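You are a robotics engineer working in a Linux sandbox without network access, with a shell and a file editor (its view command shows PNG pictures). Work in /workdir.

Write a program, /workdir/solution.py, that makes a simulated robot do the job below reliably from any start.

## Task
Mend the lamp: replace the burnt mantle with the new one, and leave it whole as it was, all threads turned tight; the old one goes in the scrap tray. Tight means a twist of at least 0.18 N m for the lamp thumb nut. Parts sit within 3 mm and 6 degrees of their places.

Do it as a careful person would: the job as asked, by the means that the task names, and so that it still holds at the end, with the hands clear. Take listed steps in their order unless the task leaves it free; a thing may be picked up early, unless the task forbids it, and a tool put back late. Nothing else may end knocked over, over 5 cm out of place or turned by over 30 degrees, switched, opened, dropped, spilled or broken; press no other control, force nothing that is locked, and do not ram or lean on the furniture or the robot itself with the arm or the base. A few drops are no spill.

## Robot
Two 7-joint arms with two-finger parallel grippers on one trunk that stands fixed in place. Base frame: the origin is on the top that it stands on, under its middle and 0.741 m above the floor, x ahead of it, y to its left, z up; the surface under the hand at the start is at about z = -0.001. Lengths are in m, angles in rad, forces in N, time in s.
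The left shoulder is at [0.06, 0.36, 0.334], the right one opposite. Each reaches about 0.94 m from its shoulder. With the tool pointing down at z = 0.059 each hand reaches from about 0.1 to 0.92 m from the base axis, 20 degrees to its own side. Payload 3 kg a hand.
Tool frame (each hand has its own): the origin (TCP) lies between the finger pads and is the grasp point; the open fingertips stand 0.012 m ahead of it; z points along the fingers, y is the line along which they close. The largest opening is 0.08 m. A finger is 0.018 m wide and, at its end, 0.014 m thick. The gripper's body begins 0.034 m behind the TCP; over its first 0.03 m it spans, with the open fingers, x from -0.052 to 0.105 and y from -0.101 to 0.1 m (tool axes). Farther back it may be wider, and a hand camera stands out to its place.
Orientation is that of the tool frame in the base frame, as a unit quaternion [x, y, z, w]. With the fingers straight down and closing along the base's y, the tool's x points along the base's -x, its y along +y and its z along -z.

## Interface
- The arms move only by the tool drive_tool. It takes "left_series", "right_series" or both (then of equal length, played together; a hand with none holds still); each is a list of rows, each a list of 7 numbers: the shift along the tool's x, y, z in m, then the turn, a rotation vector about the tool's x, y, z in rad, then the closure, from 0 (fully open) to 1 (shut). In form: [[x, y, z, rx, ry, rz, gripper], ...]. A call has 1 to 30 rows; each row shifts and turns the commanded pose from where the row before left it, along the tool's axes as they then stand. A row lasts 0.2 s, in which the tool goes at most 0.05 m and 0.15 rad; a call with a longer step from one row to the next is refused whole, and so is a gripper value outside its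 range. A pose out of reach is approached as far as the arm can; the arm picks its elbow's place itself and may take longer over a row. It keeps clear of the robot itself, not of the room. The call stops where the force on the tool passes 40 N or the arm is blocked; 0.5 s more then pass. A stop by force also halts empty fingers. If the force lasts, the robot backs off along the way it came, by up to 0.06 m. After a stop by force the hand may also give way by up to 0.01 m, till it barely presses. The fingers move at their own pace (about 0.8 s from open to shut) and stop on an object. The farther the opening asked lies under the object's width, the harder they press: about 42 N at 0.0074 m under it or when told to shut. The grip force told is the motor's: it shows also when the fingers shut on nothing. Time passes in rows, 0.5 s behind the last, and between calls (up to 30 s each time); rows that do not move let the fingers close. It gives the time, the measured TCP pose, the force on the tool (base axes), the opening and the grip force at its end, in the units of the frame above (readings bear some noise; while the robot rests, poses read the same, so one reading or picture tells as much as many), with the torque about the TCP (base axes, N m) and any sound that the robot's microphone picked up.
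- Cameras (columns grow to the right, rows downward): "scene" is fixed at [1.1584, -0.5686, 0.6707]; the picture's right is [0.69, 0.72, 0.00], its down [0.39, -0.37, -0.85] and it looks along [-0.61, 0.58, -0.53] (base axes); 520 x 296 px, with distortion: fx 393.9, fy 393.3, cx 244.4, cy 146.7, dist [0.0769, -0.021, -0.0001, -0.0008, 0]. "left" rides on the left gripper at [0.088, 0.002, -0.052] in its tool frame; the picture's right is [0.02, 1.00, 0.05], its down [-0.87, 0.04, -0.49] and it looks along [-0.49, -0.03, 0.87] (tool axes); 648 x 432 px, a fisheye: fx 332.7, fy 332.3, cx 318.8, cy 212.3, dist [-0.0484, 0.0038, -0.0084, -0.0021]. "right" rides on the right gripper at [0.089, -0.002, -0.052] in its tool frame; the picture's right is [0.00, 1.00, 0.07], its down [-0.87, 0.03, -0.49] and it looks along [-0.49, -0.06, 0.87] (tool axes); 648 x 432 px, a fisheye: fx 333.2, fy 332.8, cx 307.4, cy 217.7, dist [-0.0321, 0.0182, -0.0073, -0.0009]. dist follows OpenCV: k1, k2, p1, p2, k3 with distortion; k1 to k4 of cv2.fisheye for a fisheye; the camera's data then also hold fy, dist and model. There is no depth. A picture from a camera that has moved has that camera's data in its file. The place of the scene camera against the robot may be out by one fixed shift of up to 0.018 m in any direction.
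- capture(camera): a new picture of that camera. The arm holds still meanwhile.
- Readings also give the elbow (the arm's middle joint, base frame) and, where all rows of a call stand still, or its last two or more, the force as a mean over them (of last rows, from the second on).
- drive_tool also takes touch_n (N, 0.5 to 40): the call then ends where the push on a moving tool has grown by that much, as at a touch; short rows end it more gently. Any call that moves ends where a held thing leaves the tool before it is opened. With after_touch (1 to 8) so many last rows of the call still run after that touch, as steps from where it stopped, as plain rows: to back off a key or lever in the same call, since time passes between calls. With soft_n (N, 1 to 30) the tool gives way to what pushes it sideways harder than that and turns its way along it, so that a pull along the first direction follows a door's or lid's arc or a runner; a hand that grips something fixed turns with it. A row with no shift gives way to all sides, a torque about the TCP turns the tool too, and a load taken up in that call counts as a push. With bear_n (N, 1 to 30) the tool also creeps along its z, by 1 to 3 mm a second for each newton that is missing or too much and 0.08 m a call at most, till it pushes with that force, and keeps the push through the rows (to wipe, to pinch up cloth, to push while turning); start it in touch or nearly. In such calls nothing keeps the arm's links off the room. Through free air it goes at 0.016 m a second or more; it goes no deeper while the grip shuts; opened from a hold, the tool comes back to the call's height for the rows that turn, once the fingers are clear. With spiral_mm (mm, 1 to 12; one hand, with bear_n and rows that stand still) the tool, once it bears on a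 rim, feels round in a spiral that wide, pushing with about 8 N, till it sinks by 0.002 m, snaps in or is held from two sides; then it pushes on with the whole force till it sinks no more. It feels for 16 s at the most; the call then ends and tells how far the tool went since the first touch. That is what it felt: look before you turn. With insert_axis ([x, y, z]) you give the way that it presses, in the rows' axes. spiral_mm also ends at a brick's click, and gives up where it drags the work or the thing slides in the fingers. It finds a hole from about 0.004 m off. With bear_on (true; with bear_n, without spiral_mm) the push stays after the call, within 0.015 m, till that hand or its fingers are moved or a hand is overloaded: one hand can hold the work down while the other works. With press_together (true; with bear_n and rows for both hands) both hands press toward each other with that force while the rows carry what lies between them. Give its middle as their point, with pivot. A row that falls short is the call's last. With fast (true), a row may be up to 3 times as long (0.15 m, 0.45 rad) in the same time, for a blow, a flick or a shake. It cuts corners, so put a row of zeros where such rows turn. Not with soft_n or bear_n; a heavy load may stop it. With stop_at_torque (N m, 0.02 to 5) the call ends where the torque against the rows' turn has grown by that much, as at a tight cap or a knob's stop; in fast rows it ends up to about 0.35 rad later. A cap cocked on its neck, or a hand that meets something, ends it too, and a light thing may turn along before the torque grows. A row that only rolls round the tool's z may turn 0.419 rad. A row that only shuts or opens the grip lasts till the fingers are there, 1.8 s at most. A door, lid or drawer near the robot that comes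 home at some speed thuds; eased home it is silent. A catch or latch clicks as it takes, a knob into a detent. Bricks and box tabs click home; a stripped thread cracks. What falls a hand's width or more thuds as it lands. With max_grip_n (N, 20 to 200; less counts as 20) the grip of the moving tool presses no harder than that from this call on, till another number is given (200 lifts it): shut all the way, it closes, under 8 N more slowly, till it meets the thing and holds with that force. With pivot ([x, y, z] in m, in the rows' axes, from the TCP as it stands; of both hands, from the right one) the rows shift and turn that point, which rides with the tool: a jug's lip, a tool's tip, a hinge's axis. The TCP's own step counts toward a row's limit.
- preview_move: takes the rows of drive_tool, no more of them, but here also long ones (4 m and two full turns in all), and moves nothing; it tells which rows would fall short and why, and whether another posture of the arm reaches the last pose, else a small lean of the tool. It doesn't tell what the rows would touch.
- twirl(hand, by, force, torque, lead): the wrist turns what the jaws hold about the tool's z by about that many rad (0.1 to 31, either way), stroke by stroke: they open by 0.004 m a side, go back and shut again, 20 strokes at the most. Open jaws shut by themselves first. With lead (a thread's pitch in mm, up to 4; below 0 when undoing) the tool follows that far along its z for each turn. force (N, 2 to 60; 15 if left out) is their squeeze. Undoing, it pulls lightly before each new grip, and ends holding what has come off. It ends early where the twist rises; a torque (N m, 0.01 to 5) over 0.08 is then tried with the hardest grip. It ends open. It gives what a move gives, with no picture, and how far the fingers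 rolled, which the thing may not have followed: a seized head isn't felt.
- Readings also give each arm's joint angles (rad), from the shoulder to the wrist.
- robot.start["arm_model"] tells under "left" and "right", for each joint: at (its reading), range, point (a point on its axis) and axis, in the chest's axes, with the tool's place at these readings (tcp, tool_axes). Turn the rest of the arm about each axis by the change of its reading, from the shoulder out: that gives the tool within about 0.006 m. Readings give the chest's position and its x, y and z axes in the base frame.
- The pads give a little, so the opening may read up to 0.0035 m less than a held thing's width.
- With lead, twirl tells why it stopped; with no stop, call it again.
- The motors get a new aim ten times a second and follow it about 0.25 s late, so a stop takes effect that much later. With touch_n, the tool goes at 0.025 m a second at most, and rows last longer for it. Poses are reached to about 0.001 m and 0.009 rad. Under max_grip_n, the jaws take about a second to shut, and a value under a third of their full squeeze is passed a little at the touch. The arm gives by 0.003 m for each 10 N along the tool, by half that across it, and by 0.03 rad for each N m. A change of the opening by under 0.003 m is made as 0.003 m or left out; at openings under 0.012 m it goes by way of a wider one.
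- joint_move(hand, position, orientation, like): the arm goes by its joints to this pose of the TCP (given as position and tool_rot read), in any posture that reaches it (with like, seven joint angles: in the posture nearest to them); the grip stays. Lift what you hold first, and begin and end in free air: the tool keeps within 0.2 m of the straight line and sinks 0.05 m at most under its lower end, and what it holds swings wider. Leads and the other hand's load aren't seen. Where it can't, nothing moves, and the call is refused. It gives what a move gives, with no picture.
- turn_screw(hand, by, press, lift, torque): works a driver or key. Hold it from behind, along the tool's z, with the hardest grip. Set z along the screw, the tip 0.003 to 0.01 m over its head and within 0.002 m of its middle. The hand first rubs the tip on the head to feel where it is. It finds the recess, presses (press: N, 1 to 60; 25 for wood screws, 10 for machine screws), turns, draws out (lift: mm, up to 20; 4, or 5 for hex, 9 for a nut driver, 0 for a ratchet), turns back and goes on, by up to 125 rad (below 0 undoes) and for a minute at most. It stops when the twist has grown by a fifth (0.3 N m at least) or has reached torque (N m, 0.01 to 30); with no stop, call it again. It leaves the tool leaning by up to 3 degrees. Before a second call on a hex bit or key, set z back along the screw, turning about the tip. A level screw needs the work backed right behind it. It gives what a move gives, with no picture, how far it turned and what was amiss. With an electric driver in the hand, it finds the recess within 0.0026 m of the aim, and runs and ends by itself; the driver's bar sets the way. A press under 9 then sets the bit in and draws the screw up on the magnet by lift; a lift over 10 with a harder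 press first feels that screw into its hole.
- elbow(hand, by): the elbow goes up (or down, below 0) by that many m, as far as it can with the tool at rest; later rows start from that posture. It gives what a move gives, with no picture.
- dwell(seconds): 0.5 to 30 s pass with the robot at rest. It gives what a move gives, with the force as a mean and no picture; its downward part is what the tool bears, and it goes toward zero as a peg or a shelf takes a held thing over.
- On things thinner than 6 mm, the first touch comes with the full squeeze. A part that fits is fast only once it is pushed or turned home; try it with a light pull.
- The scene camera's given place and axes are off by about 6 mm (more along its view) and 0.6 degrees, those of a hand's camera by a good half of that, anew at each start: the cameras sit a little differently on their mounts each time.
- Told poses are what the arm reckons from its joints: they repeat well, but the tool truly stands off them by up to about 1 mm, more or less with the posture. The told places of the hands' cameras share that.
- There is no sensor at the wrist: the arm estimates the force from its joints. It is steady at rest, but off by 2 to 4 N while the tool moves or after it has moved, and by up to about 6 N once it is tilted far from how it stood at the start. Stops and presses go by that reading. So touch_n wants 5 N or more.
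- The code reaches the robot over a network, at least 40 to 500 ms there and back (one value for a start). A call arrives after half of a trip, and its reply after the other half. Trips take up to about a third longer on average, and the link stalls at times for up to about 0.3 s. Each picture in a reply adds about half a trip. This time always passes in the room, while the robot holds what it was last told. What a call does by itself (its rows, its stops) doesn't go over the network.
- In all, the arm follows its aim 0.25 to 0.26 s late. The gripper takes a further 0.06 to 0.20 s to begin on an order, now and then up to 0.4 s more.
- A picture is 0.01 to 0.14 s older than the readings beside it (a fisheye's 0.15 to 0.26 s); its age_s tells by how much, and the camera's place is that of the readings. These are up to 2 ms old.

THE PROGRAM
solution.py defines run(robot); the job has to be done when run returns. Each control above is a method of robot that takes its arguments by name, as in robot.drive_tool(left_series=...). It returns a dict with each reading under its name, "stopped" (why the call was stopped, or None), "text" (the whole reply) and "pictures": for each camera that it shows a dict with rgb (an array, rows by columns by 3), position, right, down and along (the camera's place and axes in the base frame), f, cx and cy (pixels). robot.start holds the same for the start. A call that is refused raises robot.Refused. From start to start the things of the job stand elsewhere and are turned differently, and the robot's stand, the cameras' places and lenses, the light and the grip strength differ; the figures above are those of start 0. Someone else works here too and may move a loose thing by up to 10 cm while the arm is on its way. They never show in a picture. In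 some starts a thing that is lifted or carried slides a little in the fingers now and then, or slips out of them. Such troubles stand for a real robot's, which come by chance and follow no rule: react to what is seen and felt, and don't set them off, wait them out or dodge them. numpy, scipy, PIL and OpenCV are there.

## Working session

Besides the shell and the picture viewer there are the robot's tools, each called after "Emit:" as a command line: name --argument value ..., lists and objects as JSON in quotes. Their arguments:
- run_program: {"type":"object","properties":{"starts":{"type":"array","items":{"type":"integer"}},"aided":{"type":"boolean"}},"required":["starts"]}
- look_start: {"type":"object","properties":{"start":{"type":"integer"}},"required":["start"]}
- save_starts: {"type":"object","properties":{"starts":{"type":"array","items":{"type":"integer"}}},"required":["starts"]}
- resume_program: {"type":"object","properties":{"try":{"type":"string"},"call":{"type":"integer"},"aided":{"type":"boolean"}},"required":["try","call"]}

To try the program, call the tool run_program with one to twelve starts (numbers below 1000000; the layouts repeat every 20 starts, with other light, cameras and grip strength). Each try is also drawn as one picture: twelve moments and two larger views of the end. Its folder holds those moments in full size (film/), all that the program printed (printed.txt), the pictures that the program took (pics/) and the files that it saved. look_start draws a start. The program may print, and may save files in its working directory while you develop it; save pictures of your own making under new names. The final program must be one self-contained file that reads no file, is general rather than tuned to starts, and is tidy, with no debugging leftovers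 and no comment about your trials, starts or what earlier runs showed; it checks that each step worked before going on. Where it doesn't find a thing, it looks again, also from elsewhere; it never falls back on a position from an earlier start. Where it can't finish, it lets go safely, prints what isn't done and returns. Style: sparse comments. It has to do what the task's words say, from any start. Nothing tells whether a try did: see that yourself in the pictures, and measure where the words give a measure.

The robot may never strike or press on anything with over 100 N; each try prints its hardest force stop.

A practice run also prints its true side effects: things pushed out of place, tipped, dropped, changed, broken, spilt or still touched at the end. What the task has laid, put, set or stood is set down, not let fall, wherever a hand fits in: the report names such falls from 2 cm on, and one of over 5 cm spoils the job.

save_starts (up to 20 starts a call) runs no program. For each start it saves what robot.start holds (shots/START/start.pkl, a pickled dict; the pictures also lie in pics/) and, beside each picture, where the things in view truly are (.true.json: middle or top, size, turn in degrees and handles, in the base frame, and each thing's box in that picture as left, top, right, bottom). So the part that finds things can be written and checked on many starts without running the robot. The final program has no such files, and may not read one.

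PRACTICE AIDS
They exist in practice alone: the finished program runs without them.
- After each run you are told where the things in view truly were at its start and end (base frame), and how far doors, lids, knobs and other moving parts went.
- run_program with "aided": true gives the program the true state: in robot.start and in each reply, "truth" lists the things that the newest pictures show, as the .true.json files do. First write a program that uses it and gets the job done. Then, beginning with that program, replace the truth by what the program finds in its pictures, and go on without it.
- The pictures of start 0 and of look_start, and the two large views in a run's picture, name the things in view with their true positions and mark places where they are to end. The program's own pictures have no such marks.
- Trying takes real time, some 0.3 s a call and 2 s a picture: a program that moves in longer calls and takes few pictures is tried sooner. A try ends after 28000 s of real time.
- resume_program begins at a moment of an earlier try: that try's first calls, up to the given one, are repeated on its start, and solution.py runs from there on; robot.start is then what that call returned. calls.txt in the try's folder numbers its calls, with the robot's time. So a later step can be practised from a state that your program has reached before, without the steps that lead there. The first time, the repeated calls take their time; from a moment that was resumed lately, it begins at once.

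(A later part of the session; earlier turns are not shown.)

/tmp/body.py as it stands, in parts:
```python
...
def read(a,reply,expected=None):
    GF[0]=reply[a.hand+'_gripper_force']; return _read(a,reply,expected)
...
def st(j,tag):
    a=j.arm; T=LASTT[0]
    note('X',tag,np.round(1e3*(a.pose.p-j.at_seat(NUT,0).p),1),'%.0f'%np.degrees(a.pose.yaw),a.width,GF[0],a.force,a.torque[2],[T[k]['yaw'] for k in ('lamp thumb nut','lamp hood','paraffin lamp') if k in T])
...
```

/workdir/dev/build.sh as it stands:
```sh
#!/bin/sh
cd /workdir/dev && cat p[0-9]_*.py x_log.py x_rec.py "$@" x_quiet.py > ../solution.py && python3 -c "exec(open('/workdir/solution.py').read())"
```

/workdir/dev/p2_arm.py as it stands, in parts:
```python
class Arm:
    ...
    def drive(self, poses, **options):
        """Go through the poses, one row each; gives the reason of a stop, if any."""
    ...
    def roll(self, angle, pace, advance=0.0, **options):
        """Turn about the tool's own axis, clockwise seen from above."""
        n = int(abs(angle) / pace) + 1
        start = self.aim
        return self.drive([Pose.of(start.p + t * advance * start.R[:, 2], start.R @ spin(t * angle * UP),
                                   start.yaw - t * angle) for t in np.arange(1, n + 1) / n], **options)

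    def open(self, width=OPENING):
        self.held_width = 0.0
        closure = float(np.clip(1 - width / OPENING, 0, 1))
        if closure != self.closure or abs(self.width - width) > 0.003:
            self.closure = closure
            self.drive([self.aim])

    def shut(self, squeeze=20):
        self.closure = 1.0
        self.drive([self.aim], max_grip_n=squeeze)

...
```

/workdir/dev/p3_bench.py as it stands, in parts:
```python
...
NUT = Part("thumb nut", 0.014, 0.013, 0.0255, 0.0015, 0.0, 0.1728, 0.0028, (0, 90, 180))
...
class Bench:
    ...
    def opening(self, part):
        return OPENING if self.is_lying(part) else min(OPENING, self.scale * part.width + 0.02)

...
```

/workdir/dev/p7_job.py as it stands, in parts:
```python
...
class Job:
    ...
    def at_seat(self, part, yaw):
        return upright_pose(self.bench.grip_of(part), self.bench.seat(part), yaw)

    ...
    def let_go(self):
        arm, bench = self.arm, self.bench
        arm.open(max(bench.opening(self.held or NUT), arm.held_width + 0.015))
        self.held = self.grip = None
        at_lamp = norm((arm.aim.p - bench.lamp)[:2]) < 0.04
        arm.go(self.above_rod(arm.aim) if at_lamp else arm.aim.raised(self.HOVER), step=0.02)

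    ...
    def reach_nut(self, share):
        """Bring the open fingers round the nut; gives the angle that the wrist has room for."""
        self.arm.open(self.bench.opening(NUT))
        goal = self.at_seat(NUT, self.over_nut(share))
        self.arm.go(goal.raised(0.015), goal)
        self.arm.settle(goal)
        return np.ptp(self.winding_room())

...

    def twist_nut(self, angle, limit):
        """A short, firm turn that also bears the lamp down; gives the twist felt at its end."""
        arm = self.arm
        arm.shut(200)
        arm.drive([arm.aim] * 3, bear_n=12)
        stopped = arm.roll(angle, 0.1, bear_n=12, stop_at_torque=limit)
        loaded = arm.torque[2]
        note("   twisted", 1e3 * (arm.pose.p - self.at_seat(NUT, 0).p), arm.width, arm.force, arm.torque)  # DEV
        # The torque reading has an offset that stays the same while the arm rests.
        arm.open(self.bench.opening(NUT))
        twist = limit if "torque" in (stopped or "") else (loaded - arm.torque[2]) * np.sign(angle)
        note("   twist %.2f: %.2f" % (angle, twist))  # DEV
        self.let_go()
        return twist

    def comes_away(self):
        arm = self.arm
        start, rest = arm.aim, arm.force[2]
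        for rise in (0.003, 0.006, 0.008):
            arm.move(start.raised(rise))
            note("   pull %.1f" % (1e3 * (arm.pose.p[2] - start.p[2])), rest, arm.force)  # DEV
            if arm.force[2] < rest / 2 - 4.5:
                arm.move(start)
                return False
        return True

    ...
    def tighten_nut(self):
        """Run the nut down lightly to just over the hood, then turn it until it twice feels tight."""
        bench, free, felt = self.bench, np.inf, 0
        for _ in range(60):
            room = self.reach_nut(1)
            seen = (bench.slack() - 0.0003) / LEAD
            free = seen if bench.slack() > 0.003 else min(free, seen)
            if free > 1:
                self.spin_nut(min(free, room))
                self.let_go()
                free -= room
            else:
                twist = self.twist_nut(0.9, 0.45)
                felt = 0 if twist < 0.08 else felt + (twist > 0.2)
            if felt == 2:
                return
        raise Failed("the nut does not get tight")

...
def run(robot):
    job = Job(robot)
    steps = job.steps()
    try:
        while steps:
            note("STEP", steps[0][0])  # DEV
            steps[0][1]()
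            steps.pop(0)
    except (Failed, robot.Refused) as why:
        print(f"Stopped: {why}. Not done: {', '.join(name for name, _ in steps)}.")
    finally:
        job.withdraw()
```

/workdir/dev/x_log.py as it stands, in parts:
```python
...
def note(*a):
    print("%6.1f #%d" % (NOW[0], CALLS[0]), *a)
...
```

```bash
cd /workdir/dev && cat p3*.py; cat mk_resume.py; cat /tmp/hd.py; cat /tmp/body.py | tail -30; cat tight.py; cat x_log.py x_rec.py x_quiet.py; cat brief.py
```

```text
# ---------------------------------------------------------------- the lamp and the bench

# Proportions at scale 1. A part is gripped `depth` under its top, where it is `width` wide,
# with the tool leaning by `lean`; `seat` is the height of its foot on the lamp, which the
# cameras tell within `doubt`, and `tilts` are the angles at which it can rest on the table.
Part = namedtuple("Part", "name height radius width depth lean seat doubt tilts")
NUT = Part("thumb nut", 0.014, 0.013, 0.0255, 0.0015, 0.0, 0.1728, 0.0028, (0, 90, 180))
HOOD = Part("hood", 0.0317, 0.04, 0.0365, 0.005, 0.0, 0.1412, 0.0028, (0, 124))
GLOBE = Part("globe", 0.0688, 0.028, 0.0557, 0.009, SLANT, 0.0781, 0.0028, (0, 90))
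BURNT = Part("burnt mantle", 0.041, 0.0126, 0.0245, 0.012, SLANT, 0.093, 0.006, (0, 84, 96))
FRESH = BURNT._replace(name="new mantle")
LIKE_ENDED = (GLOBE, BURNT, FRESH)
REACH_IN = 0.003
ROD_TOP = 0.1836
LEAD = 0.00114 / (2 * np.pi)
TRAY = np.array([0.062, 0.049, 0.0135])


class Place(namedtuple("Place", "foot axis", defaults=[UP])):
    """Where a round thing is."""

    def seen_from(self, pose):
        return Place((self.foot - pose.p) @ pose.R, self.axis @ pose.R)

    def carried_by(self, pose):
        return Place(pose.p + pose.R @ self.foot, pose.R @ self.axis)


def between(a, b):
    """The shortest turn from one direction to another."""
    axis = np.cross(a, b) + [0, 1e-7, 0]
    return unit(axis) * np.arctan2(norm(axis), a @ b)


def upright_pose(grip, foot, yaw):
    """The pose that stands a thing, held at `grip` in the tool frame, on `foot`."""
    pose = Pose(foot, yaw, between(grip.axis, -UP))
    return pose.shifted(-pose.R @ grip.foot)


def standing_lean(grip):
    """The lean of the tool at which a thing, held at `grip`, stands upright."""
    return np.arctan2(grip.axis[0], -grip.axis[2])


def is_endwise(grip):
    return abs(grip.axis[1]) > 0.7


def is_handy(part, grip):
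    """Whether a grip is near enough to the one that the part is fitted with."""
    return not is_endwise(grip) and abs(standing_lean(grip) - part.lean) < 0.3


class Bench:
    """What is known about the things on the table."""

    def __init__(self):
        self.scale = 1.07
        self.table = self.lamp = self.tray = self.leaflet = None
        # Fitted parts with how far they are from their seats, loose ones with their places.
        self.fitted = {part: np.zeros(3) for part in (BURNT, GLOBE, HOOD, NUT)}
        self.loose = {}

    def on_table(self, point):
        return at_height(point, self.lamp[2])

    def over_tray(self, points, margin=0.005):
        return (np.abs((points - self.tray.middle) @ self.tray.axes) < TRAY - margin)[..., :2].all(-1)

    def floor(self, point):
        return self.lamp[2] + 0.0035 * self.over_tray(point)

    def seat(self, part):
        return self.lamp + self.scale * part.seat * UP + self.fitted.get(part, 0)

    def rod_top(self):
        return self.lamp[2] + self.scale * ROD_TOP

    def slack(self):
        return self.fitted[NUT][2]

    def middle(self, part, place):
        return place.foot + self.scale * part.height / 2 * place.axis

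    def reversed(self, part, place):
        return Place(place.foot + self.scale * part.height * place.axis, -place.axis)

    def record(self, part, place):
        """Note where a part is; one with like ends has toppled away from where its foot was."""
        last, self.loose[part] = self.loose.get(part, place), place
        if part in LIKE_ENDED and self.is_lying(part) and place.axis @ (self.middle(part, place) - last.foot) < 0:
            self.loose[part] = self.reversed(part, place)

    def is_lying(self, part):
        return part in self.loose and abs(self.loose[part].axis[2]) < 0.9

    def is_aside(self, part):
        return part in self.loose

    def is_scrapped(self, part):
        return part in self.loose and self.over_tray(self.middle(part, self.loose[part]))

    def is_on_rod(self, part):
        return part in self.fitted

    def is_seated(self, part):
        return part in self.fitted and norm(self.fitted[part]) < part.doubt

    def grip_of(self, part):
        axis = np.array([np.sin(part.lean), 0, -np.cos(part.lean)])
        return Place(REACH_IN * UP - self.scale * (part.height - part.depth) * axis, axis)

    def as_gripped(self, part, pose):
        """The place of a loose part; a lying one with like ends has its top at the handier end."""
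        places = [self.loose[part]]
        if part in LIKE_ENDED and self.is_lying(part):
            places.append(self.reversed(part, places[0]))
        return min(places, key=lambda place: abs(standing_lean(place.seen_from(pose)) - 0.1))

    def opening(self, part):
        return OPENING if self.is_lying(part) else min(OPENING, self.scale * part.width + 0.02)

    def bulk(self, part, place):
        height, radius = self.scale * part.height, self.scale * part.radius
        ball = min(radius, height / 2)
        round_about = heading(np.arange(6) * np.pi / 3) @ spin(between(UP, place.axis)).T
        middles = [place.foot + h * place.axis + (radius - ball) * round_about for h in (ball, height - ball)]
        return Balls(np.vstack(middles), np.full(12, 1.15 * ball))

    def lamp_bulk(self, shift=0.0):
        foot = self.lamp + shift
        tiers = [(0.066, 0.06), (0.042, 0.087), (0.004, ROD_TOP)] \
            + [(part.radius, part.seat + part.height) for part in self.fitted]
        return [Post(foot, self.scale * r, foot[2] + self.scale * z) for r, z in tiers]

    def fixtures(self):
        mast = spin([0, -0.22, 0])
        found = [*self.leaflet, Post((0, 0), 0.05, 0.11),
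                 Block(0.1 * UP + 0.4 * mast[:, 2], mast, np.array([0.018, 0.018, 0.4]))]
        for y in (-0.36, 0.36):
            found += [Post((0.06, y), 0.06, 0.4), Post((0.05, y), 0.08, 0.06), Post((-0.01, y), 0.09, 0.06),
                      Block(np.array([0.04, y, -0.02]), np.eye(3), np.array([0.12, 0.1, 0.02]))]
        return found

    def ground(self):
        """What only the fingers may come near."""
        return [Post((0, 0), 9.0, self.lamp[2]), self.tray]

    def obstacles(self, *but):
        return self.fixtures() + ([] if "lamp" in but else self.lamp_bulk()) \
            + ([] if "tray" in but else [self.tray]) \
            + [self.bulk(part, place) for part, place in self.loose.items() if part not in but]


def leaflet_blocks(front, yaw, width):
    """The leaning board and its base, from the middle of its front edge."""
    along, back = heading(yaw), heading(yaw + np.pi / 2)
    slope = 0.866 * UP + 0.5 * back
    return [Block(front + 0.365 * width * slope, np.array([along, slope, np.cross(along, slope)]).T,
                  np.array([width / 2, 0.365 * width, 0.003])),
            Block(front + 0.229 * width * back, spin(yaw * UP), np.array([width / 2, 0.229 * width, 0.004]))]
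# usage: mk_resume.py run n body.py   (state of the last capture with index <= n; body defines pre(job, robot) -> first step index or None)
import sys,pickle,base64,zlib,numpy as np,os
d='/workdir/runs/'+sys.argv[1]; n=int(sys.argv[2])
L=pickle.load(open(d+'/log.pkl','rb')); S=pickle.load(open(d+'/start.pkl','rb'))
e=[x for x in L if x['n']<=n and x['hand']!='scene'][-1]
blob=base64.b64encode(zlib.compress(pickle.dumps((e['state'],{k:S[k] for k in ('arm_model','chest position','chest axes')},np.uint8(np.load(d+'/table.npy').clip(0,255)))))).decode()
open('/workdir/dev/x_res.py','w').write('''
import base64, zlib
ST, S0, TB = pickle.loads(zlib.decompress(base64.b64decode(%r)))
PARTS = {p.name: p for p in (NUT, HOOD, GLOBE, BURNT, FRESH)}
%s
_init2 = Job.__init__; _steps = Job.steps
def init2(j, robot):
    robot.start = {**S0, **robot.start}
    _init2(j, robot); b = j.bench; st = ST; j._robot = robot
    b.scale, b.lamp = st['scale'], st['lamp']; b.tray = Block(*st['tray']); b.leaflet = [Block(*x) for x in st['leaflet']]
    b.fitted = {PARTS[k]: v for k, v in st['fitted'].items()}; b.loose = {PARTS[k]: Place(*v) for k, v in st['loose'].items()}
    b.table = Table.__new__(Table); b.table.depth = np.float32(TB)
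    j.eyes.mounts = st['mounts']; j.home, j.facing = st['home'], st['facing']
    j.arm = j.arms[st['hand'] == 'right']; j.held = PARTS.get(st['held']); j.grip = st['grip'] and Place(*st['grip'])
    j.arm.closure = 1.0 if j.held else float(np.clip(1 - j.arm.width / OPENING, 0, 1))
    idle = j.arms[j.arm is j.arms[0]]; idle.swing = lambda *a: None; j.parked = [idle.park()]
    if j.held: j.arm.held_width = j.arm.width
def steps(j):
    k = pre(j, j._robot)
    if k is None: j.withdraw = lambda: None
    return [] if k is None else _steps(j)[k]
Job.__init__ = init2; Job.steps = steps
''' % (blob, open(sys.argv[3]).read()))
os.system('/workdir/dev/build.sh x_res.py'); print('state of', e['n'], e['tag'])
GF=[0]; _read=Arm.read
def read(a,reply,expected=None):
    GF[0]=reply[a.hand+'_gripper_force']; return _read(a,reply,expected)
Arm.read=read
def st(j,tag):
    a=j.arm; T=LASTT[0]
    note('X',tag,np.round(1e3*(a.pose.p-j.at_seat(NUT,0).p),1),'%.0f'%np.degrees(a.pose.yaw),a.width,GF[0],a.force,a.torque[2],[T[k]['yaw'] for k in ('lamp thumb nut','lamp hood','paraffin lamp') if k in T])
GF=[0]; _read=Arm.read
def read(a,reply,expected=None):
    GF[0]=reply[a.hand+'_gripper_force']; return _read(a,reply,expected)
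Arm.read=read
def st(j,tag):
    a=j.arm; T=LASTT[0]
    note('X',tag,np.round(1e3*(a.pose.p-j.at_seat(NUT,0).p),1),'%.0f'%np.degrees(a.pose.yaw),a.width,GF[0],a.force,a.torque[2],[T[k]['yaw'] for k in ('lamp thumb nut','lamp hood','paraffin lamp') if k in T])
def pre(j, robot):
    a=j.arm
    a.shut(200); a.drive([a.aim]*3,bear_n=12); st(j,'bear')
    a.roll(0.63,0.1,bear_n=12); st(j,'roll .63')
    a.roll(0.27,0.1,bear_n=12); st(j,'roll .27')
    for k in range(4): a.roll(0.5,0.1,bear_n=12); st(j,'roll .5')
    a.open(j.bench.opening(NUT)); st(j,'open'); j.let_go()
import pickle,glob,sys,re
for d in sorted(glob.glob('/workdir/runs/%s*'%sys.argv[1])):
    L=pickle.load(open(d+'/log.pkl','rb')); N=open(d+'/notes.txt').read()
    tw=[(int(a),float(b),float(c)) for a,b,c in re.findall(r'#(\d+) +twist (0\.\d+): (\S+)',N)]
    out=[]
    for n,ang,val in tw:
        a=[e for e in L if e['n']<n][-1]['T']; b=[e for e in L if e['n']>n][0]['T']
        dy=lambda k:(b[k]['yaw']-a[k]['yaw']+180)%360-180
        try: out.append('%.2f(nut %d lamp %d)'%(val,dy('paraffin lamp')-dy('lamp thumb nut'),-dy('paraffin lamp')))
        except KeyError: out.append('%.2f(?)'%val)
    print(d[-3:],*out)

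import pickle, copy, time
np.set_printoptions(precision=4, suppress=True, linewidth=200)
NOW = [0.0]
CALLS = [0]
LASTT = [{}]
def note(*a):
    print("%6.1f #%d" % (NOW[0], CALLS[0]), *a)
TRUE = {"thumb nut": "lamp thumb nut", "hood": "lamp hood", "globe": "lamp globe", "burnt mantle": "burnt mantle", "new mantle": "new mantle"}
def truth(r):
    t = r.get('truth') or []
    t = t['things'] if isinstance(t, dict) else t
    return {x['name']: x for x in t}
class Spy:
    def __init__(s, robot):
        s._r = robot; s.start = robot.start; s.Refused = robot.Refused
    def __getattr__(s, name):
        f = getattr(s._r, name)
        def call(**k):
            r = f(**k); CALLS[0] += 1
            NOW[0] = r.get('t', NOW[0]); LASTT[0] = truth(r)
            if name != 'capture':
                extra = [l[:170] for l in r['text'].split('\n') if l and not l.startswith(('left', 'right', 'chest', 't:', 'stops so far', 'every row is')) and 'changed by as much' not in l]
                if extra: note('      !', name, ' | '.join(extra))
            return r
        return call
_run = run
def run(robot):
    _run(Spy(robot))
    note('end, cpu %.0f' % time.process_time())

LOG = []
_capture = Eyes.capture
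def capture(self, arm=None):
    import traceback
    v = _capture(self, arm); j = JOB[0]; b = self.bench
    tag = '/'.join(f.name for f in traceback.extract_stack() if hasattr(Job, f.name) and f.name not in ('look', 'search', 'transfer'))
    LOG.append(dict(n=CALLS[0], tag=tag, hand=arm.hand if arm else 'scene', t=NOW[0], T=LASTT[0], held=j.held and j.held.name, grip=j.grip and tuple(j.grip), state=state_of(j),
                    **(dict(p=arm.pose.p, R=arm.pose.R, yaw=arm.pose.yaw, width=arm.width, q=arm.joints) if arm else {})))
    pickle.dump(LOG, open('log.pkl', 'wb'))
    if b.table and not TAB: TAB.append(1); np.save('table.npy', np.float16(b.table.depth))
    return v
Eyes.capture = capture
JOB = []; TAB = []
def state_of(j):
    b = j.bench
    return copy.deepcopy(dict(scale=b.scale, lamp=b.lamp, tray=b.tray and tuple(b.tray), leaflet=b.leaflet and [tuple(x) for x in b.leaflet], fitted={p.name: o for p, o in b.fitted.items()},
                loose={p.name: tuple(o) for p, o in b.loose.items()}, mounts=j.eyes.mounts, home=j.home, facing=j.facing, hand=j.arm.hand, held=j.held and j.held.name, grip=j.grip and tuple(j.grip)))
_init = Job.__init__
def init(self, robot):
    _init(self, robot); JOB.append(self); pickle.dump(robot.start, open('start.pkl', 'wb'))
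Job.__init__ = init

_note=note; LINES=[]
def note(*a):
    LINES.append('%6.1f #%d '%(NOW[0],CALLS[0])+('rss %d '%(__import__('resource').getrusage(0).ru_maxrss//1024) if str(a[0])[:3] in ('STE','end') else '')+' '.join(map(str,a))); open('notes.txt','w').write('\n'.join(LINES)+'\n')

import sys,re,glob
keys=sys.argv[2].split(',') if len(sys.argv)>2 else ['ASTRAY','SEARCH','AGAIN','!','carried']
for d in sorted(glob.glob('/workdir/runs/%s*'%sys.argv[1])):
    print('==',d.split('/')[-1], open(d+'/printed.txt').read()[-600:].strip())
    try: L=open(d+'/notes.txt').read().split('\n')
    except: continue
    for l in L:
        if any(k in l for k in keys) and 'torque grew' not in l: print(re.sub(' +',' ',l)[:190])
```

```bash
cd /workdir/dev && cat /tmp/hd.py > /tmp/body.py && cat >> /tmp/body.py <<'EOF'
def pre(j, robot):
    a=j.arm
    a.shut(200); a.drive([a.aim]*3,bear_n=12); st(j,'bear')
    a.roll(0.9,0.1,bear_n=12); st(j,'roll .9')
    a.open(j.bench.opening(NUT)); st(j,'open'); j.let_go()
    for k in range(3):
        j.reach_nut(1)
        a.shut(200); a.drive([a.aim]*3,bear_n=12); st(j,'bear')
        a.roll(0.9,0.1,bear_n=12); st(j,'roll .9')
        a.open(j.bench.opening(NUT)); st(j,'open'); j.let_go()
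EOF
./py mk_resume.py 034_start402 355 /tmp/body.py; grep -h " X \|!" ../runs/03[5-9]*/notes.txt | cut -c1-170 | head -90
```

```text
state of 353 tighten_nut/reach_nut/over_nut/over_lamp/find_lamp
 684.3 #1 X shut [-0.2 -0.4 -0.2] 0.0272 [ 1.6 -0.7  0.6] [-0.05  0.02  0.03] (-50.0, 0) -179.0
 685.9 #2 X bear [-0.1 -0.5 -0.2] 0.0272 [-3.1  2.1 13.2] [-0.04  0.12  0.05] (-50.0, 0) -179.0
 688.9 #3 X roll [ 0.5 -0.4 -1.5] 0.0266 [-1.8  0.7 12.2] [-0.29  0.1  -0.05] (-54.0, 0) 179.0
 704.7 #14 X shut [-0.1  0.7  0.6] 0.0272 [0.9 0.2 1. ] [-0.11  0.    0.04] (-54.0, 0) 179.0
 706.3 #15 X bear [0.  0.6 0.6] 0.0272 [-3.8  3.  13.4] [-0.1   0.13  0.11] (-54.0, 0) 179.0
 708.1 #16 X roll [-0.2  0.6  0.7] 0.0272 [-3.6  4.3 11.9] [-0.18  0.27 -0.04] (-37.0, 0) 179.0
 719.8 #24 X shut [-0.1  0.3 -0.2] 0.027 [0.4 1.5 0.7] [-0.14  0.1   0.05] (-37.0, 0) 179.0
 721.3 #25 X bear [-0.   0.2 -0.2] 0.027 [-3.2  3.8 12.1] [-0.1   0.2   0.05] (-37.0, 0) 179.0
 725.1 #26 X roll [ 1.8 -0.5 -0.7] 0.027 [-0.8  2.9 12.2] [-0.07  0.01  0.05] (-75.0, 0) 177.0
 738.0 #35 X shut [-0.  -0.1  0.3] 0.027 [2.2 1.1 1. ] [-0.15  0.08  0.04] (-75.0, 0) 177.0
 739.6 #36 X bear [ 0.1 -0.1  0.3] 0.027 [-1.8  3.4 12.5] [-0.12  0.18  0.09] (-75.0, 0) 177.0
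 742.8 #37       ! drive_tool stopped in row 10 (left hand): the force on the tool passed its limit at 52 N (the readings are from after the stop); the commanded pose is 
 742.8 #37 X roll [-0.  -0.2 -1.1] 0.0266 [-2.   0.2  3.2] [ 0.09 -0.23 -0.05] (-43.0, 0) 177.0
 756.7 #46 X shut [ 0.1  0.1 -0.4] 0.0272 [1.  1.6 1. ] [-0.33  0.1   0.04] (-43.0, 0) 177.0
 758.2 #47 X bear [ 0.2 -0.  -0.4] 0.0272 [-3.9  4.5 14. ] [-0.27  0.15  0.06] (-43.0, 0) 177.0
 761.7 #48       ! drive_tool stopped in row 10 (left hand): the torque grew by the amount asked; the commanded pose is now the measured one
 761.7 #48 X roll [ 0.7 -0.4 -0.7] 0.0265 [-0.4  0.7  1.1] [ 0.08 -0.04 -0.01] (-80.0, 0) 177.0
 777.0 #59 X shut [0.2 0.2 0.4] 0.027 [2.4 0.9 0.6] [-0.11  0.27  0.  ] (-80.0, 0) 177.0
 778.6 #60 X bear [0.4 0.1 0.4] 0.027 [-1.9  3.6 11.9] [-0.04  0.31 -0.02] (-80.0, 0) 177.0
 781.3 #61       ! drive_tool stopped in row 7 (left hand): the torque grew by the amount asked; the commanded pose is now the measured one
 781.3 #61 X roll [ 0.3 -1.2 -0.5] 0.0265 [ 0.6  2.4 -0.1] [-0.25  0.12  0.02] (-75.0, 0) 178.0
 795.6 #72 X shut [ 0.6  0.4 -0.1] 0.0266 [ 0.8  2.1 -1.2] [-0.25  0.19 -0.13] (-75.0, 0) 178.0
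 797.2 #73 X bear [ 0.8  0.3 -0.2] 0.0266 [-4.   5.6 12.7] [-0.19  0.26 -0.08] (-75.0, 0) 178.0
 800.0 #74       ! drive_tool stopped in row 8 (left hand): the torque grew by the amount asked; the commanded pose is now the measured one
 800.0 #74 X roll [ 1.2 -0.1 -0.6] 0.0266 [ 1.8  0.8 -0.3] [-0.26  0.18  0.  ] (-80.0, 0) 178.0
 814.1 #85 X shut [-0.   0.1  0. ] 0.027 [ 2.7 -0.9  0.7] [-0.02  0.21 -0.05] (-80.0, 0) 178.0
 815.6 #86 X bear [ 0.1 -0.   0. ] 0.027 [-1.8  2.3 11.6] [ 0.06  0.21 -0.04] (-80.0, 0) 178.0
 819.4 #87 X roll [ 0.6  1.1 -0.6] 0.0265 [-1.2  3.1 12.2] [ 0.    0.28 -0.05] (-39.0, 0) 179.0
 835.1 #98 X shut [-0.1  0.2  0.1] 0.0265 [1.7 3.3 0.9] [-0.15  0.26  0.2 ] (-39.0, 0) 179.0
 836.7 #99 X bear [0.1 0.1 0.1] 0.0265 [-2.3  5.3 11.2] [-0.19  0.28  0.08] (-39.0, 0) 179.0
 840.4 #100 X roll [ 1.3 -1.5 -0.9] 0.0272 [ 0.5  3.9 13. ] [-0.21  0.17  0.21] (-76.0, 0) 178.0
 851.9 #108 X shut [-0.1 -0.1 -0.2] 0.0265 [ 1.6 -0.8 -0.1] [ 0.07 -0.06  0.22] (-76.0, 0) 178.0
 853.5 #109 X bear [-0.1 -0.1 -0.2] 0.0265 [-3.2  2.2 12.1] [-0.1   0.09  0.09] (-76.0, 0) 178.0
 856.9 #110 X roll [ 0.2  0.1 -0.5] 0.0265 [-1.6  1.5  9.8] [ 0.08  0.13 -0.08] (-27.0, 0) 178.0
 869.9 #119 X shut [ 0.3 -0.2  0.3] 0.0265 [ 1.1 -0.2 -1.3] [-0.14  0.1   0.  ] (-26.0, 0) 178.0
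 871.5 #120 X bear [ 0.4 -0.2  0.3] 0.0265 [-4.6  4.2 13.6] [-0.09  0.14 -0.04] (-26.0, 0) 178.0
 874.5 #121 X roll [ 0.1 -0.5 -0.5] 0.0265 [-0.5 -0.9  7. ] [0.04 0.11 0.1 ] (-50.0, 0) 178.0
 885.8 #129 X shut [0.  0.1 0.5] 0.0272 [1.5 1.5 1.9] [-0.22  0.09  0.04] (-50.0, 0) 178.0
 887.4 #130 X bear [ 0.  -0.   0.5] 0.0272 [-2.7  4.4 13.8] [-0.19  0.12  0.01] (-50.0, 0) 178.0
 890.3 #131 X roll [ 0.1 -0.2  0.7] 0.0272 [-4.1  3.4 14.2] [-0.17  0.27 -0.06] (2.0, 0) 178.0
 683.8 #1 X shut [-0.2 -0.4 -0.2] 68 0.0272 34.3 [ 1.5 -0.6  0.6] 0.03 -50.0 -179.0
 685.0 #2 X - [-0.2 -0.4 -0.2] 74 0.0272 33.7 [1.3 0.8 0.4] -0.04 -44.0 -179.0
 686.1 #3 X - [-0.2 -0.4 -0.1] 80 0.0272 34.3 [1.2 0.8 0.8] -0.13 -38.0 -179.0
 687.3 #4 X - [-0.2 -0.4 -0.1] 85 0.0272 33.9 [0.8 1.7 1.1] 0.0 -33.0 -179.0
 691.3 #5 X - [-0.3 -0.5 -0.3] 91 0.0272 33.7 [0.2 0.9 1. ] -0.02 -27.0 -179.0
 692.5 #6 X - [-0.3 -0.5 -0.4] 97 0.0272 33.9 [0.4 1.2 2.2] -0.07 -21.0 -179.0
 693.7 #7 X - [-0.3 -0.4 -0.4] 103 0.0272 34.1 [0.9 0.  1.3] 0.02 -16.0 -179.0
 694.8 #8 X - [-0.4 -0.4 -0.4] 108 0.0272 33.9 [2.3 1.3 0.8] 0.07 -10.0 -179.0
 696.0 #9 X - [-0.4 -0.5 -0.4] 114 0.0272 33.5 [ 3.5 -0.3  1.7] 0.01 -4.0 -179.0
 697.1 #10 X - [-0.4 -0.4 -0.4] 120 0.0272 33.9 [2.3 0.3 1.3] -0.09 2.0 -179.0
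 698.3 #11 X + [-0.4 -0.4 -0.5] 114 0.0272 34.2 [ 2.9  0.1 -0.1] -0.09 -4.0 -179.0
 699.4 #12 X + [-0.3 -0.4 -0.5] 108 0.0272 33.8 [0.9 0.3 1.4] -0.06 -10.0 -179.0
 700.6 #13 X + [-0.4 -0.4 -0.5] 103 0.0272 34.3 [2.  1.1 1.9] 0.09 -15.0 -179.0
 701.7 #14 X + [-0.3 -0.4 -0.5] 97 0.0272 33.6 [-0.1  0.7  1.4] -0.04 -21.0 -179.0
 702.9 #15 X + [-0.3 -0.4 -0.5] 91 0.0272 34.0 [ 0.9 -0.6  2.4] -0.13 -27.0 -179.0
 704.0 #16 X + [-0.3 -0.5 -0.5] 86 0.0272 33.7 [1.9 0.2 1.6] 0.05 -32.0 -179.0
 705.1 #17 X + [-0.3 -0.5 -0.5] 80 0.0272 33.7 [2.6 0.8 0. ] -0.01 -38.0 -179.0
 706.3 #18 X + [-0.3 -0.5 -0.5] 74 0.0272 34.2 [ 1.1  0.5 -0.1] -0.1 -44.0 -179.0
 707.5 #19 X + [-0.3 -0.5 -0.5] 69 0.0272 33.6 [ 1.5  0.7 -0.6] 0.04 -49.0 -179.0
 708.6 #20 X + [-0.3 -0.5 -0.5] 63 0.0272 34.5 [ 1.2  1.1 -1.7] -0.02 -55.0 -179.0
 709.8 #21 X + [-0.3 -0.5 -0.5] 57 0.0272 33.4 [ 0.8  0.4 -0.5] 0.04 -60.0 -179.0
 710.9 #22 X + [-0.2 -0.5 -0.5] 52 0.0272 34.2 [ 0.3  0.3 -1.9] 0.07 -64.0 -179.0
 712.1 #23 X + [-0.3 -0.6 -0.6] 46 0.0266 33.8 [-0.2  0.4 -1. ] 0.03 -64.0 -179.0
 713.2 #24 X + [-0.3 -0.6 -0.6] 41 0.0266 33.9 [ 1.3  0.3 -0.5] 0.22 -65.0 -179.0
 714.5 #25 X + [-0.2 -0.5 -0.6] 35 0.0265 34.0 [ 1.7 -0.1 -0.8] 0.31 -69.0 -179.0
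 715.6 #26 X + [-0.1 -0.5 -0.6] 30 0.0265 34.1 [1.8 0.8 0.2] 0.34 -73.0 -179.0
 716.9 #27 X open [-0.2 -0.4 -0.6] 29 0.0475 0.1 [1.2 1.2 0.3] 0.01 -74.0 -179.0
 684.3 #1 X shut [-0.2 -0.4 -0.2] 68 0.0272 34.3 [ 1.6 -0.7  0.6] 0.03 [-50.0, 180.0, -179.0]
 685.9 #2 X bear [-0.1 -0.5 -0.2] 68 0.0272 34.1 [-3.1  2.1 13.2] 0.05 [-50.0, 180.0, -179.0]
 688.9 #3       ! drive_tool heard: crash
 688.9 #3 X roll [ 0.2 -0.7 -1.7] 17 0.0266 33.5 [-0.8 -0.4 12.3] 0.03 [-58.0, 178.0, 179.0]
 690.5 #4 X - [ 0.3 -0.8 -1.8] 33 0.0266 34.0 [-0.2 -0.3 12.4] -0.09 [-42.0, 178.0, 179.0]
 692.0 #5 X - [ 0.5 -0.9 -1.8] 50 0.0266 33.9 [-1.1 -0.4  9.9] -0.14 [-25.0, 178.0, 179.0]
 693.6 #6 X - [ 0.6 -1.  -1.8] 67 0.0266 34.3 [-2.4 -0.4 12. ] -0.07 [-9.0, 178.0, 179.0]
 695.1 #7 X - [ 0.6 -1.3 -1.5] 83 0.0266 34.4 [ 0.1 -0.7 11.4] 0.02 [8.0, 178.0, 179.0]
 696.7 #8 X + [ 0.4 -1.2 -1.6] 67 0.0266 34.3 [ 1.1 -0.9  9.7] -0.03 [-8.0, 178.0, 179.0]
 698.2 #9 X + [ 0.3 -1.1 -1.8] 50 0.0266 33.8 [ 0.1 -1.2 10.8] -0.06 [-25.0, 178.0, 179.0]
 699.7 #10 X + [ 0.3 -1.  -1.9] 34 0.0266 34.2 [-0.7  2.1 10.7] -0.13 [-42.0, 178.0, 179.0]
 701.2 #11 X + [ 0.1 -0.7 -2.1] 17 0.0266 34.3 [-2.2  1.4 11.8] 0.06 [-58.0, 178.0, 179.0]
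 703.0 #12 X open [ 0.1 -0.7 -2.2] 17 0.0475 0.0 [0.4 1.6 0.3] -0.03 [-58.0, 178.0, 179.0]
 683.8 #1 X shut [-0.2 -0.4 -0.2] 68 0.0272 34.3 [ 1.5 -0.6  0.6] 0.03 [-50.0, 180.0, -179.0]
 685.4 #2 X bear [-0.1 -0.5 -0.2] 68 0.0272 33.7 [-2.9  1.8 11. ] 0.04 [-50.0, 180.0, -179.0]
 686.5 #3 X + [-0.1 -0.5 -0.2] 64 0.0272 34.3 [-4.5  3.1 14. ] 0.1 [-54.0, 180.0, -179.0]
 687.7 #4 X + [-0.1 -0.5 -0.3] 58 0.0272 33.9 [-2.4  2.4 12.4] 0.07 [-60.0, 180.0, -179.0]
 688.9 #5 X + [-0.1 -0.5 -0.7] 54 0.027 33.7 [-1.8  2.  11.3] 0.04 [-61.0, 180.0, -179.0]
 690.1 #6 X + [-0.3 -0.8 -0.9] 48 0.0266 33.8 [ 0.2 -0.6 11.4] 0.02 [-61.0, 180.0, -179.0]
 691.3 #7 X + [-0.1 -0.6 -0.9] 43 0.0266 33.4 [-2.3  2.2 11.9] 0.23 [-64.0, 180.0, -179.0]
 692.5 #8 X + [-0.1 -0.6 -0.9] 38 0.0265 33.7 [-2.4  2.4 11. ] 0.16 [-68.0, 180.0, -179.0]
 693.6 #9 X + [ 0.  -0.5 -0.9] 33 0.0265 34.4 [-3.3  1.4 10.8] 0.28 [-71.0, 180.0, -179.0]
 694.8 #10 X + [ 0.2 -0.5 -0.9] 28 0.0266 34.4 [-3.3  2.3 13.4] 0.32 [-75.0, 180.0, -179.0]
```

Emit:
resume_program --try "034_start402" --call 355 --aided true

```text
start 402: the program ran to its end; ended at 750 s after 42 calls; force stops 0; side effects: the hand isn't clear of pl nut; picture: runs/040_start402/film.png
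truly, at the start (base frame, m): paraffin lamp middle [0.468, 0.099, 0.096], turned -178.0 degrees; new mantle middle [0.73, -0.014, 0.02], turned 75.0 degrees; lamp globe middle [0.477, 0.099, 0.118], turned -178.0 degrees; lamp hood middle [0.477, 0.099, 0.166], turned -178.0 degrees; lamp thumb nut middle [0.477, 0.099, 0.191], turned -178.0 degrees; burnt mantle middle [0.477, 0.099, 0.119], turned -178.0 degrees; scrap top [0.287, -0.048, 0.001], turned 177.0 degrees; leaflet middle [0.57, -0.214, 0.133], turned -180.0 degrees
truly, at the end (base frame, m): paraffin lamp middle [0.482, 0.109, 0.096], turned 124.0 degrees; lamp globe middle [0.487, 0.101, 0.118], turned 95.0 degrees; lamp hood middle [0.487, 0.1, 0.166], turned 128.0 degrees; lamp thumb nut middle [0.487, 0.101, 0.191], turned -134.0 degrees; burnt mantle middle [0.276, -0.033, 0.023], turned -137.0 degrees; scrap top [0.287, -0.048, 0.001], turned 177.0 degrees; scrap tray middle [0.287, -0.048, 0.011], turned 177.0 degrees; leaflet middle [0.57, -0.214, 0.133], turned -180.0 degrees
```

```bash
cd /workdir/dev && grep -h " X \|!" ../runs/040*/notes.txt | cut -c1-170 | head -40; cat ../runs/040*/printed.txt; tail -5 ../runs/040*/calls.txt | cut -c1-300
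```

```text
 685.4 #2 X bear [-0.1 -0.5 -0.2] 68 0.0272 33.7 [-2.9  1.8 11. ] 0.04 [-50.0, 180.0, -179.0]
 688.3 #3 X roll .9 [ 0.5 -0.6 -0.8] 18 0.0272 34.4 [2.5 0.3 9.4] 0.32 [-78.0, -180.0, 177.0]
 690.1 #4 X open [ 0.4 -0.6 -0.9] 17 0.047 0.0 [2.1 0.4 0. ] 0.04 [-78.0, -180.0, 177.0]
 705.4 #15 X bear [0.  0.1 0.2] 68 0.0272 33.5 [-5.4  4.3 12.2] -0.04 [-78.0, -180.0, 177.0]
 708.4 #16 X roll .9 [ 1.8  0.1 -0.7] 17 0.0266 33.7 [ 0.3  5.2 13.8] 0.0 [-91.0, 171.0, 168.0]
 710.6 #17 X open [ 1.8  0.2 -0.8] 17 0.0475 0.1 [1.9 3.1 0.7] -0.08 [-91.0, 171.0, 168.0]
 723.4 #26 X bear [-0.1  0.2 -0. ] 69 0.0266 33.7 [-4.8  2.5 12.4] 0.08 [-91.0, 171.0, 168.0]
 726.4 #27 X roll .9 [ 1.5 -0.2 -0.5] 17 0.0268 34.1 [-0.9  2.5 12.7] 0.35 [-111.0, 151.0, 147.0]
 728.3 #28 X open [ 1.6 -0.1 -0.6] 17 0.0479 0.0 [0.7 1.5 0. ] -0.06 [-111.0, 151.0, 147.0]
 743.4 #39 X bear [0.  0.2 0. ] 69 0.0272 33.7 [-3.1  1.8 10.2] -0.13 [-111.0, 151.0, 147.0]
 746.4 #40 X roll .9 [ 0.6 -0.2 -1. ] 18 0.0272 34.3 [-1.2  1.8 14.9] 0.31 [-134.0, 128.0, 124.0]
 748.2 #41 X open [ 0.6 -0.1 -1.1] 18 0.0472 0.1 [ 1.7 -0.6 -0.2] 0.02 [-134.0, 128.0, 124.0]
393 741.8 s drive_tool
394 743.4 s drive_tool
395 746.4 s drive_tool
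396 748.2 s drive_tool
397 749.7 s drive_tool
```

View /workdir/runs/040_start402/film.png

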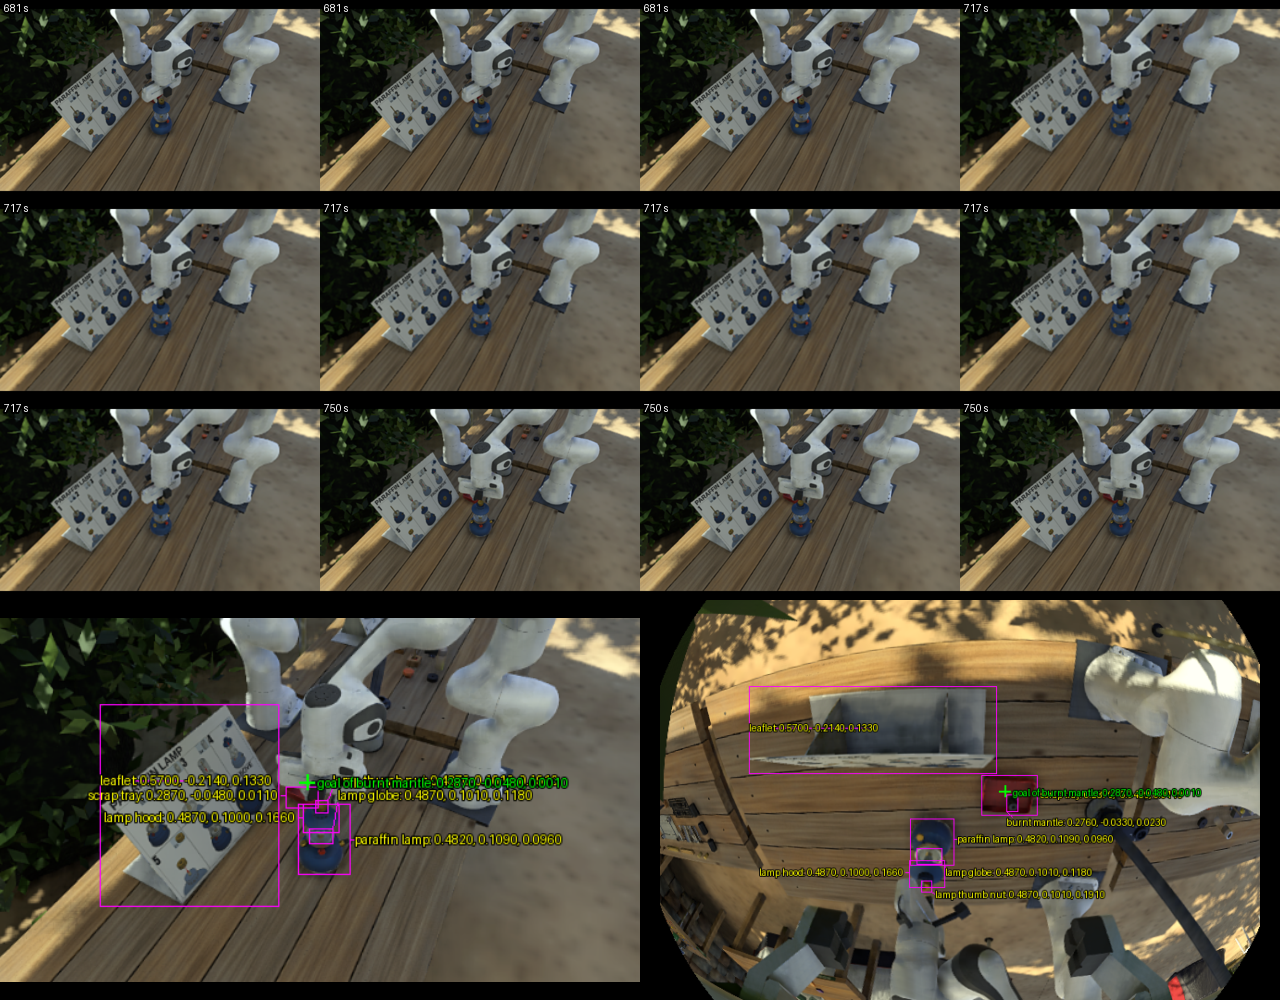

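```bash
cd /workdir/dev && python3 - <<'EOF'
import glob,re,numpy as np
for d in sorted(glob.glob('/workdir/runs/034*')):
    N=open(d+'/notes.txt').read()
    v=[(float(a),float(re.findall(r'[-\d.]+',b)[2])) for a,b in re.findall(r'stroke (\S+) \S+ \[.*?\] \[(.*?)\]',N)]
    v=np.array(v)
    tw=re.findall(r'twist (\S+): (\S+)',N)
    print(d[-3:],len(v),'undo %.3f %.3f'%(v[v[:,0]<0,1].mean(),v[v[:,0]<0,1].std()),'do %.3f %.3f'%(v[v[:,0]>0,1].mean(),v[v[:,0]>0,1].std()),' '.join(('u' if a[0]=='-' else '')+b for a,b in tw))
EOF
```

```text
402 13 undo -0.033 0.071 do -0.027 0.062 u-0.01 -0.07 0.45 0.45
403 14 undo -0.041 0.048 do -0.001 0.078 u0.07 -0.04 0.03 0.06 0.45 0.45
404 14 undo -0.003 0.050 do -0.024 0.097 u-0.00 0.26 0.45
405 13 undo -0.146 0.126 do -0.057 0.084 u-0.00 -0.01 0.38 0.45
406 11 undo 0.020 0.036 do 0.005 0.038 u0.01 -0.01 0.45 0.45
407 16 undo -0.068 0.056 do -0.011 0.061 u0.01 0.01 0.01 0.17 0.45 0.24
408 12 undo 0.135 0.059 do 0.112 0.082 u-0.02 0.45 0.45
409 11 undo -0.054 0.080 do -0.020 0.099 u0.02 0.45 0.42
410 13 undo -0.023 0.042 do 0.042 0.059 u0.02 0.04 0.11 0.45 0.45
411 12 undo -0.043 0.049 do 0.018 0.078 u0.02 0.45 0.45
412 11 undo 0.016 0.076 do -0.207 0.027 u0.02 0.45 0.45
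419 12 undo 0.153 0.066 do 0.133 0.073 u0.07 0.14 0.45 0.45
```

```bash
cd /workdir/dev && cat ed.py && python3 - <<'EOF'
import re
p='/workdir/dev/p7_job.py'; s=open(p).read()
a=s.index('    def twist_nut('); b=s.index('    def comes_away(')
s=s[:a]+'''    def twist_nut(self, angle, limit):
        """A firm turn in small steps that also bears the lamp down; gives the twist felt at its end."""
        arm, sense = self.arm, np.sign(angle)
        rest = arm.torque[2]
        arm.shut(200)
        arm.drive([arm.aim] * 3, bear_n=12)
        for _ in range(round(abs(angle) / 0.1)):
            if arm.roll(0.1 * sense, 0.15, bear_n=12) or sense * (arm.torque[2] - rest) > limit:
                break
        note("   twisted", _ + 1, 1e3 * (arm.pose.p - self.at_seat(NUT, 0).p), arm.width, arm.force, arm.torque)  # DEV
        # The torque reading has an offset that stays the same while the arm rests.
        loaded = arm.torque[2]
        arm.open(self.bench.opening(NUT))
        twist = sense * (loaded - arm.torque[2])
        note("   twist %.2f: %.2f" % (angle, twist))  # DEV
        self.let_go()
        return twist

'''+s[b:]
s=s.replace("    except (Failed, robot.Refused) as why:","    except (Failed, Lost, robot.Refused) as why:")
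open(p,'w').write(s)
EOF
cat /tmp/hd.py > /tmp/body.py && cat >> /tmp/body.py <<'EOF'
def pre(j, robot):
    a=j.arm
    j.twist_nut(0.9,0.27); st(j,'done')
    for k in range(3):
        j.reach_nut(1); j.twist_nut(0.9,0.27); st(j,'done')
    for r in range(3):
        j.reach_nut(0); j.twist_nut(-0.7,1); st(j,'undone')
        for k in range(2):
            j.reach_nut(1-0.013*r); j.twist_nut(0.9,0.27); st(j,'done')
EOF
sed -i 's/self.twist_nut(0.9, 0.45)/self.twist_nut(0.9, 0.27)/' p7_job.py; ./py mk_resume.py 034_start402 355 /tmp/body.py
```

```text
import re
def rep(f, old, new, n=1):
    s=open(f).read(); assert s.count(old)>=1, ('missing', old[:60]); assert n!=1 or s.count(old)==1, ('many',old[:60])
    open(f,'w').write(s.replace(old,new))
def fun(f, name, new):
    """replace def/class `name` (any indentation) by new text"""
    s=open(f).read()
    ms=list(re.finditer(r'^( *)(def|class) %s\b'%name,s,re.M)); assert len(ms)==1,(name,len(ms)); m=ms[0]
    ind=len(m.group(1)); e=re.search(r'\n+(?= {0,%d}[^ \n])'%ind,s[m.end():]); end=m.end()+e.start() if e else len(s.rstrip('\n'))
    if new is None: open(f,'w').write(s[:m.start()].rstrip('\n')+s[end:])
    else: open(f,'w').write(s[:m.start()]+new.strip('\n')+s[end:])
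state of 353 tighten_nut/reach_nut/over_nut/over_lamp/find_lamp
```

Emit:
resume_program --try "034_start402" --call 355 --aided true

```text
start 402: the program ran to its end; ended at 970 s after 206 calls; force stops 2, the hardest at 98 N; side effects: the hand isn't clear of pl nut; picture: runs/041_start402/film.png
truly, at the start (base frame, m): paraffin lamp middle [0.468, 0.099, 0.096], turned -178.0 degrees; new mantle middle [0.73, -0.014, 0.02], turned 75.0 degrees; lamp globe middle [0.477, 0.099, 0.118], turned -178.0 degrees; lamp hood middle [0.477, 0.099, 0.166], turned -178.0 degrees; lamp thumb nut middle [0.477, 0.099, 0.191], turned -178.0 degrees; burnt mantle middle [0.477, 0.099, 0.119], turned -178.0 degrees; scrap top [0.287, -0.048, 0.001], turned 177.0 degrees; leaflet middle [0.57, -0.214, 0.133], turned -180.0 degrees
truly, at the end (base frame, m): paraffin lamp middle [0.478, 0.102, 0.096], turned 165.0 degrees; lamp globe middle [0.485, 0.1, 0.118], turned 132.0 degrees; lamp hood middle [0.486, 0.1, 0.166], turned 166.0 degrees; lamp thumb nut middle [0.486, 0.1, 0.191], turned -94.0 degrees; burnt mantle middle [0.276, -0.033, 0.023], turned -137.0 degrees; scrap top [0.287, -0.048, 0.001], turned 177.0 degrees; scrap tray middle [0.287, -0.048, 0.011], turned 177.0 degrees; leaflet middle [0.57, -0.214, 0.133], turned -180.0 degrees
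```

```bash
cd /workdir/dev && grep -h " X \|!\|twist" ../runs/041*/notes.txt | cut -c1-150 | head -60; cat ../runs/041*/printed.txt
```

```text
 693.6 #9    twisted 7 [ 0.503  -0.7847 -1.2371] 0.0268 [-2.6 -0.4 12. ] [-0.06  0.07  0.31]
 695.4 #10    twist 0.90: 0.33
 696.7 #11 X done [-0.3  0.3 19.5] 29 0.0479 0.0 [ 1.   0.6 -2.3] -0.02 [-73.0, 178.0, 179.0]
 712.4 #23    twisted 2 [ 0.192   0.3722 -0.6953] 0.0266 [-0.4 -1.3  9.9] [-0.14  0.11  0.43]
 714.2 #24    twist 0.90: 0.49
 715.6 #25 X done [-0.   0.5 19.8] 57 0.0475 0.0 [ 1.2  1.1 -0.9] -0.11 [-76.0, 177.0, 179.0]
 731.6 #37    twisted 2 [-0.5023 -0.5549 -0.6474] 0.0266 [-3.2 -0.4 12. ] [-0.03  0.33  0.32]
 734.0 #38    twist 0.90: 0.36
 735.3 #39 X done [ 0.3 -0.2 20.1] 57 0.0475 0.1 [ 2.1  1.8 -1.3] -0.03 [-76.0, 177.0, 179.0]
 751.4 #51    twisted 2 [ 0.2235 -0.4531 -0.7418] 0.0265 [-4.2  6.  12.9] [-0.4   0.2   0.21]
 753.5 #52    twist 0.90: 0.26
 754.9 #53 X done [-0.1 -0.4 19.8] 57 0.0475 0.2 [ 1.9  1.2 -2. ] -0.07 [-77.0, 176.0, 178.0]
 778.5 #70    twisted 7 [ 2.0075 -0.1874 -0.8128] 0.0266 [ 0.6  0.9 13.1] [ 0.03  0.09 -0.09]
 780.4 #71    twist -0.70: -0.00
 781.7 #72 X undone [ 0.3 -0.6 18.9] -183 0.0477 0.1 [ 0.9  0.9 -0.8] -0.06 [-43.0, 177.0, 178.0]
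 805.4 #89    twisted 7 [ 0.7851 -0.9042 -1.0402] 0.0266 [-2.6  2.2 13.5] [-0.48  0.01  0.33]
 807.7 #90    twist 0.90: 0.30
 809.0 #91 X done [ 0.4  0.1 18.9] 29 0.0475 0.0 [ 1.6  0.3 -0.5] -0.06 [-74.0, 175.0, 176.0]
 822.6 #101    twisted 3 [-0.486  -0.5606 -0.9578] 0.0265 [-3.5  2.8 11.6] [-0.13  0.13  0.57]
 824.4 #102    twist 0.90: 0.44
 825.7 #103 X done [-0.7 -0.1 20.5] 51 0.0475 0.0 [ 2.8  0.3 -2.1] -0.06 [-80.0, 175.0, 176.0]
 847.0 #118    twisted 7 [ 1.5815 -0.0678 -0.4164] 0.0265 [ 1.5  0.3 11.3] [ 0.15  0.33 -0.08]
 849.0 #119    twist -0.70: 0.03
 850.5 #120 X undone [ 0.3 -0.6 19.1] -183 0.0475 0.1 [ 1.4 -1.2 -3. ] 0.04 [-49.0, 176.0, 176.0]
 872.1 #135       ! drive_tool stopped in row 1 (left hand): the force on the tool passed its limit at 95 N (the readings are from after the stop); th
 872.1 #135    twisted 5 [ 1.6052 -1.1077 -0.8558] 0.0266 [ 5.2  0.3 -1.6] [-0.21  0.08 -0.17]
 873.4 #136    twist 0.90: -0.11
 874.8 #137 X done [-0.4 -0.3 25.5] 38 0.0475 0.0 [ 2.1 -0.5 -0.7] -0.08 [-66.0, 173.0, 173.0]
 894.1 #152    twisted 8 [ 1.3574 -0.5772 -1.8022] 0.0266 [-1.   1.4 11.8] [ 0.11 -0.04  0.34]
 895.9 #153    twist 0.90: 0.37
 897.2 #154 X done [ 0.2 -0.2 18.6] 19 0.0477 0.0 [ 1.2  0.2 -1.8] -0.12 [-82.0, 171.0, 170.0]
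 916.6 #167       ! drive_tool stopped in row 1 (left hand): the force on the tool passed its limit at 98 N (the readings are from after the stop); th
 916.6 #167    twisted 3 [ 1.0403 -0.7684 -0.8596] 0.0268 [ 0.1  0.4 -1.3] [-0.21  0.01  0.02]
 918.0 #168    twist -0.70: -0.04
 919.3 #169 X undone [ 0.6 -0.4 24.8] -207 0.0468 0.1 [ 1.7  0.1 -1.9] -0.14 [-68.0, 171.0, 170.0]
 945.4 #188    twisted 9 [ 1.6268 -0.2304 -0.583 ] 0.0266 [ 1.4  1.4 11.1] [-0.04  0.11  0.44]
 947.3 #189    twist 0.90: 0.54
 948.6 #190 X done [ 0.2 -0.5 19.5] 10 0.0475 0.1 [ 1.   0.6 -2.1] -0.1 [-91.0, 169.0, 168.0]
 967.0 #204    twisted 4 [ 0.6514 -0.269  -0.8168] 0.0265 [-1.1  1.3 11.3] [-0.21  0.28  0.37]
 968.9 #205    twist 0.90: 0.40
 970.3 #206 X done [-0.1 -0.1 19.7] 38 0.0475 0.1 [ 1.6  1.2 -2.3] -0.15 [-94.0, 166.0, 165.0]
```

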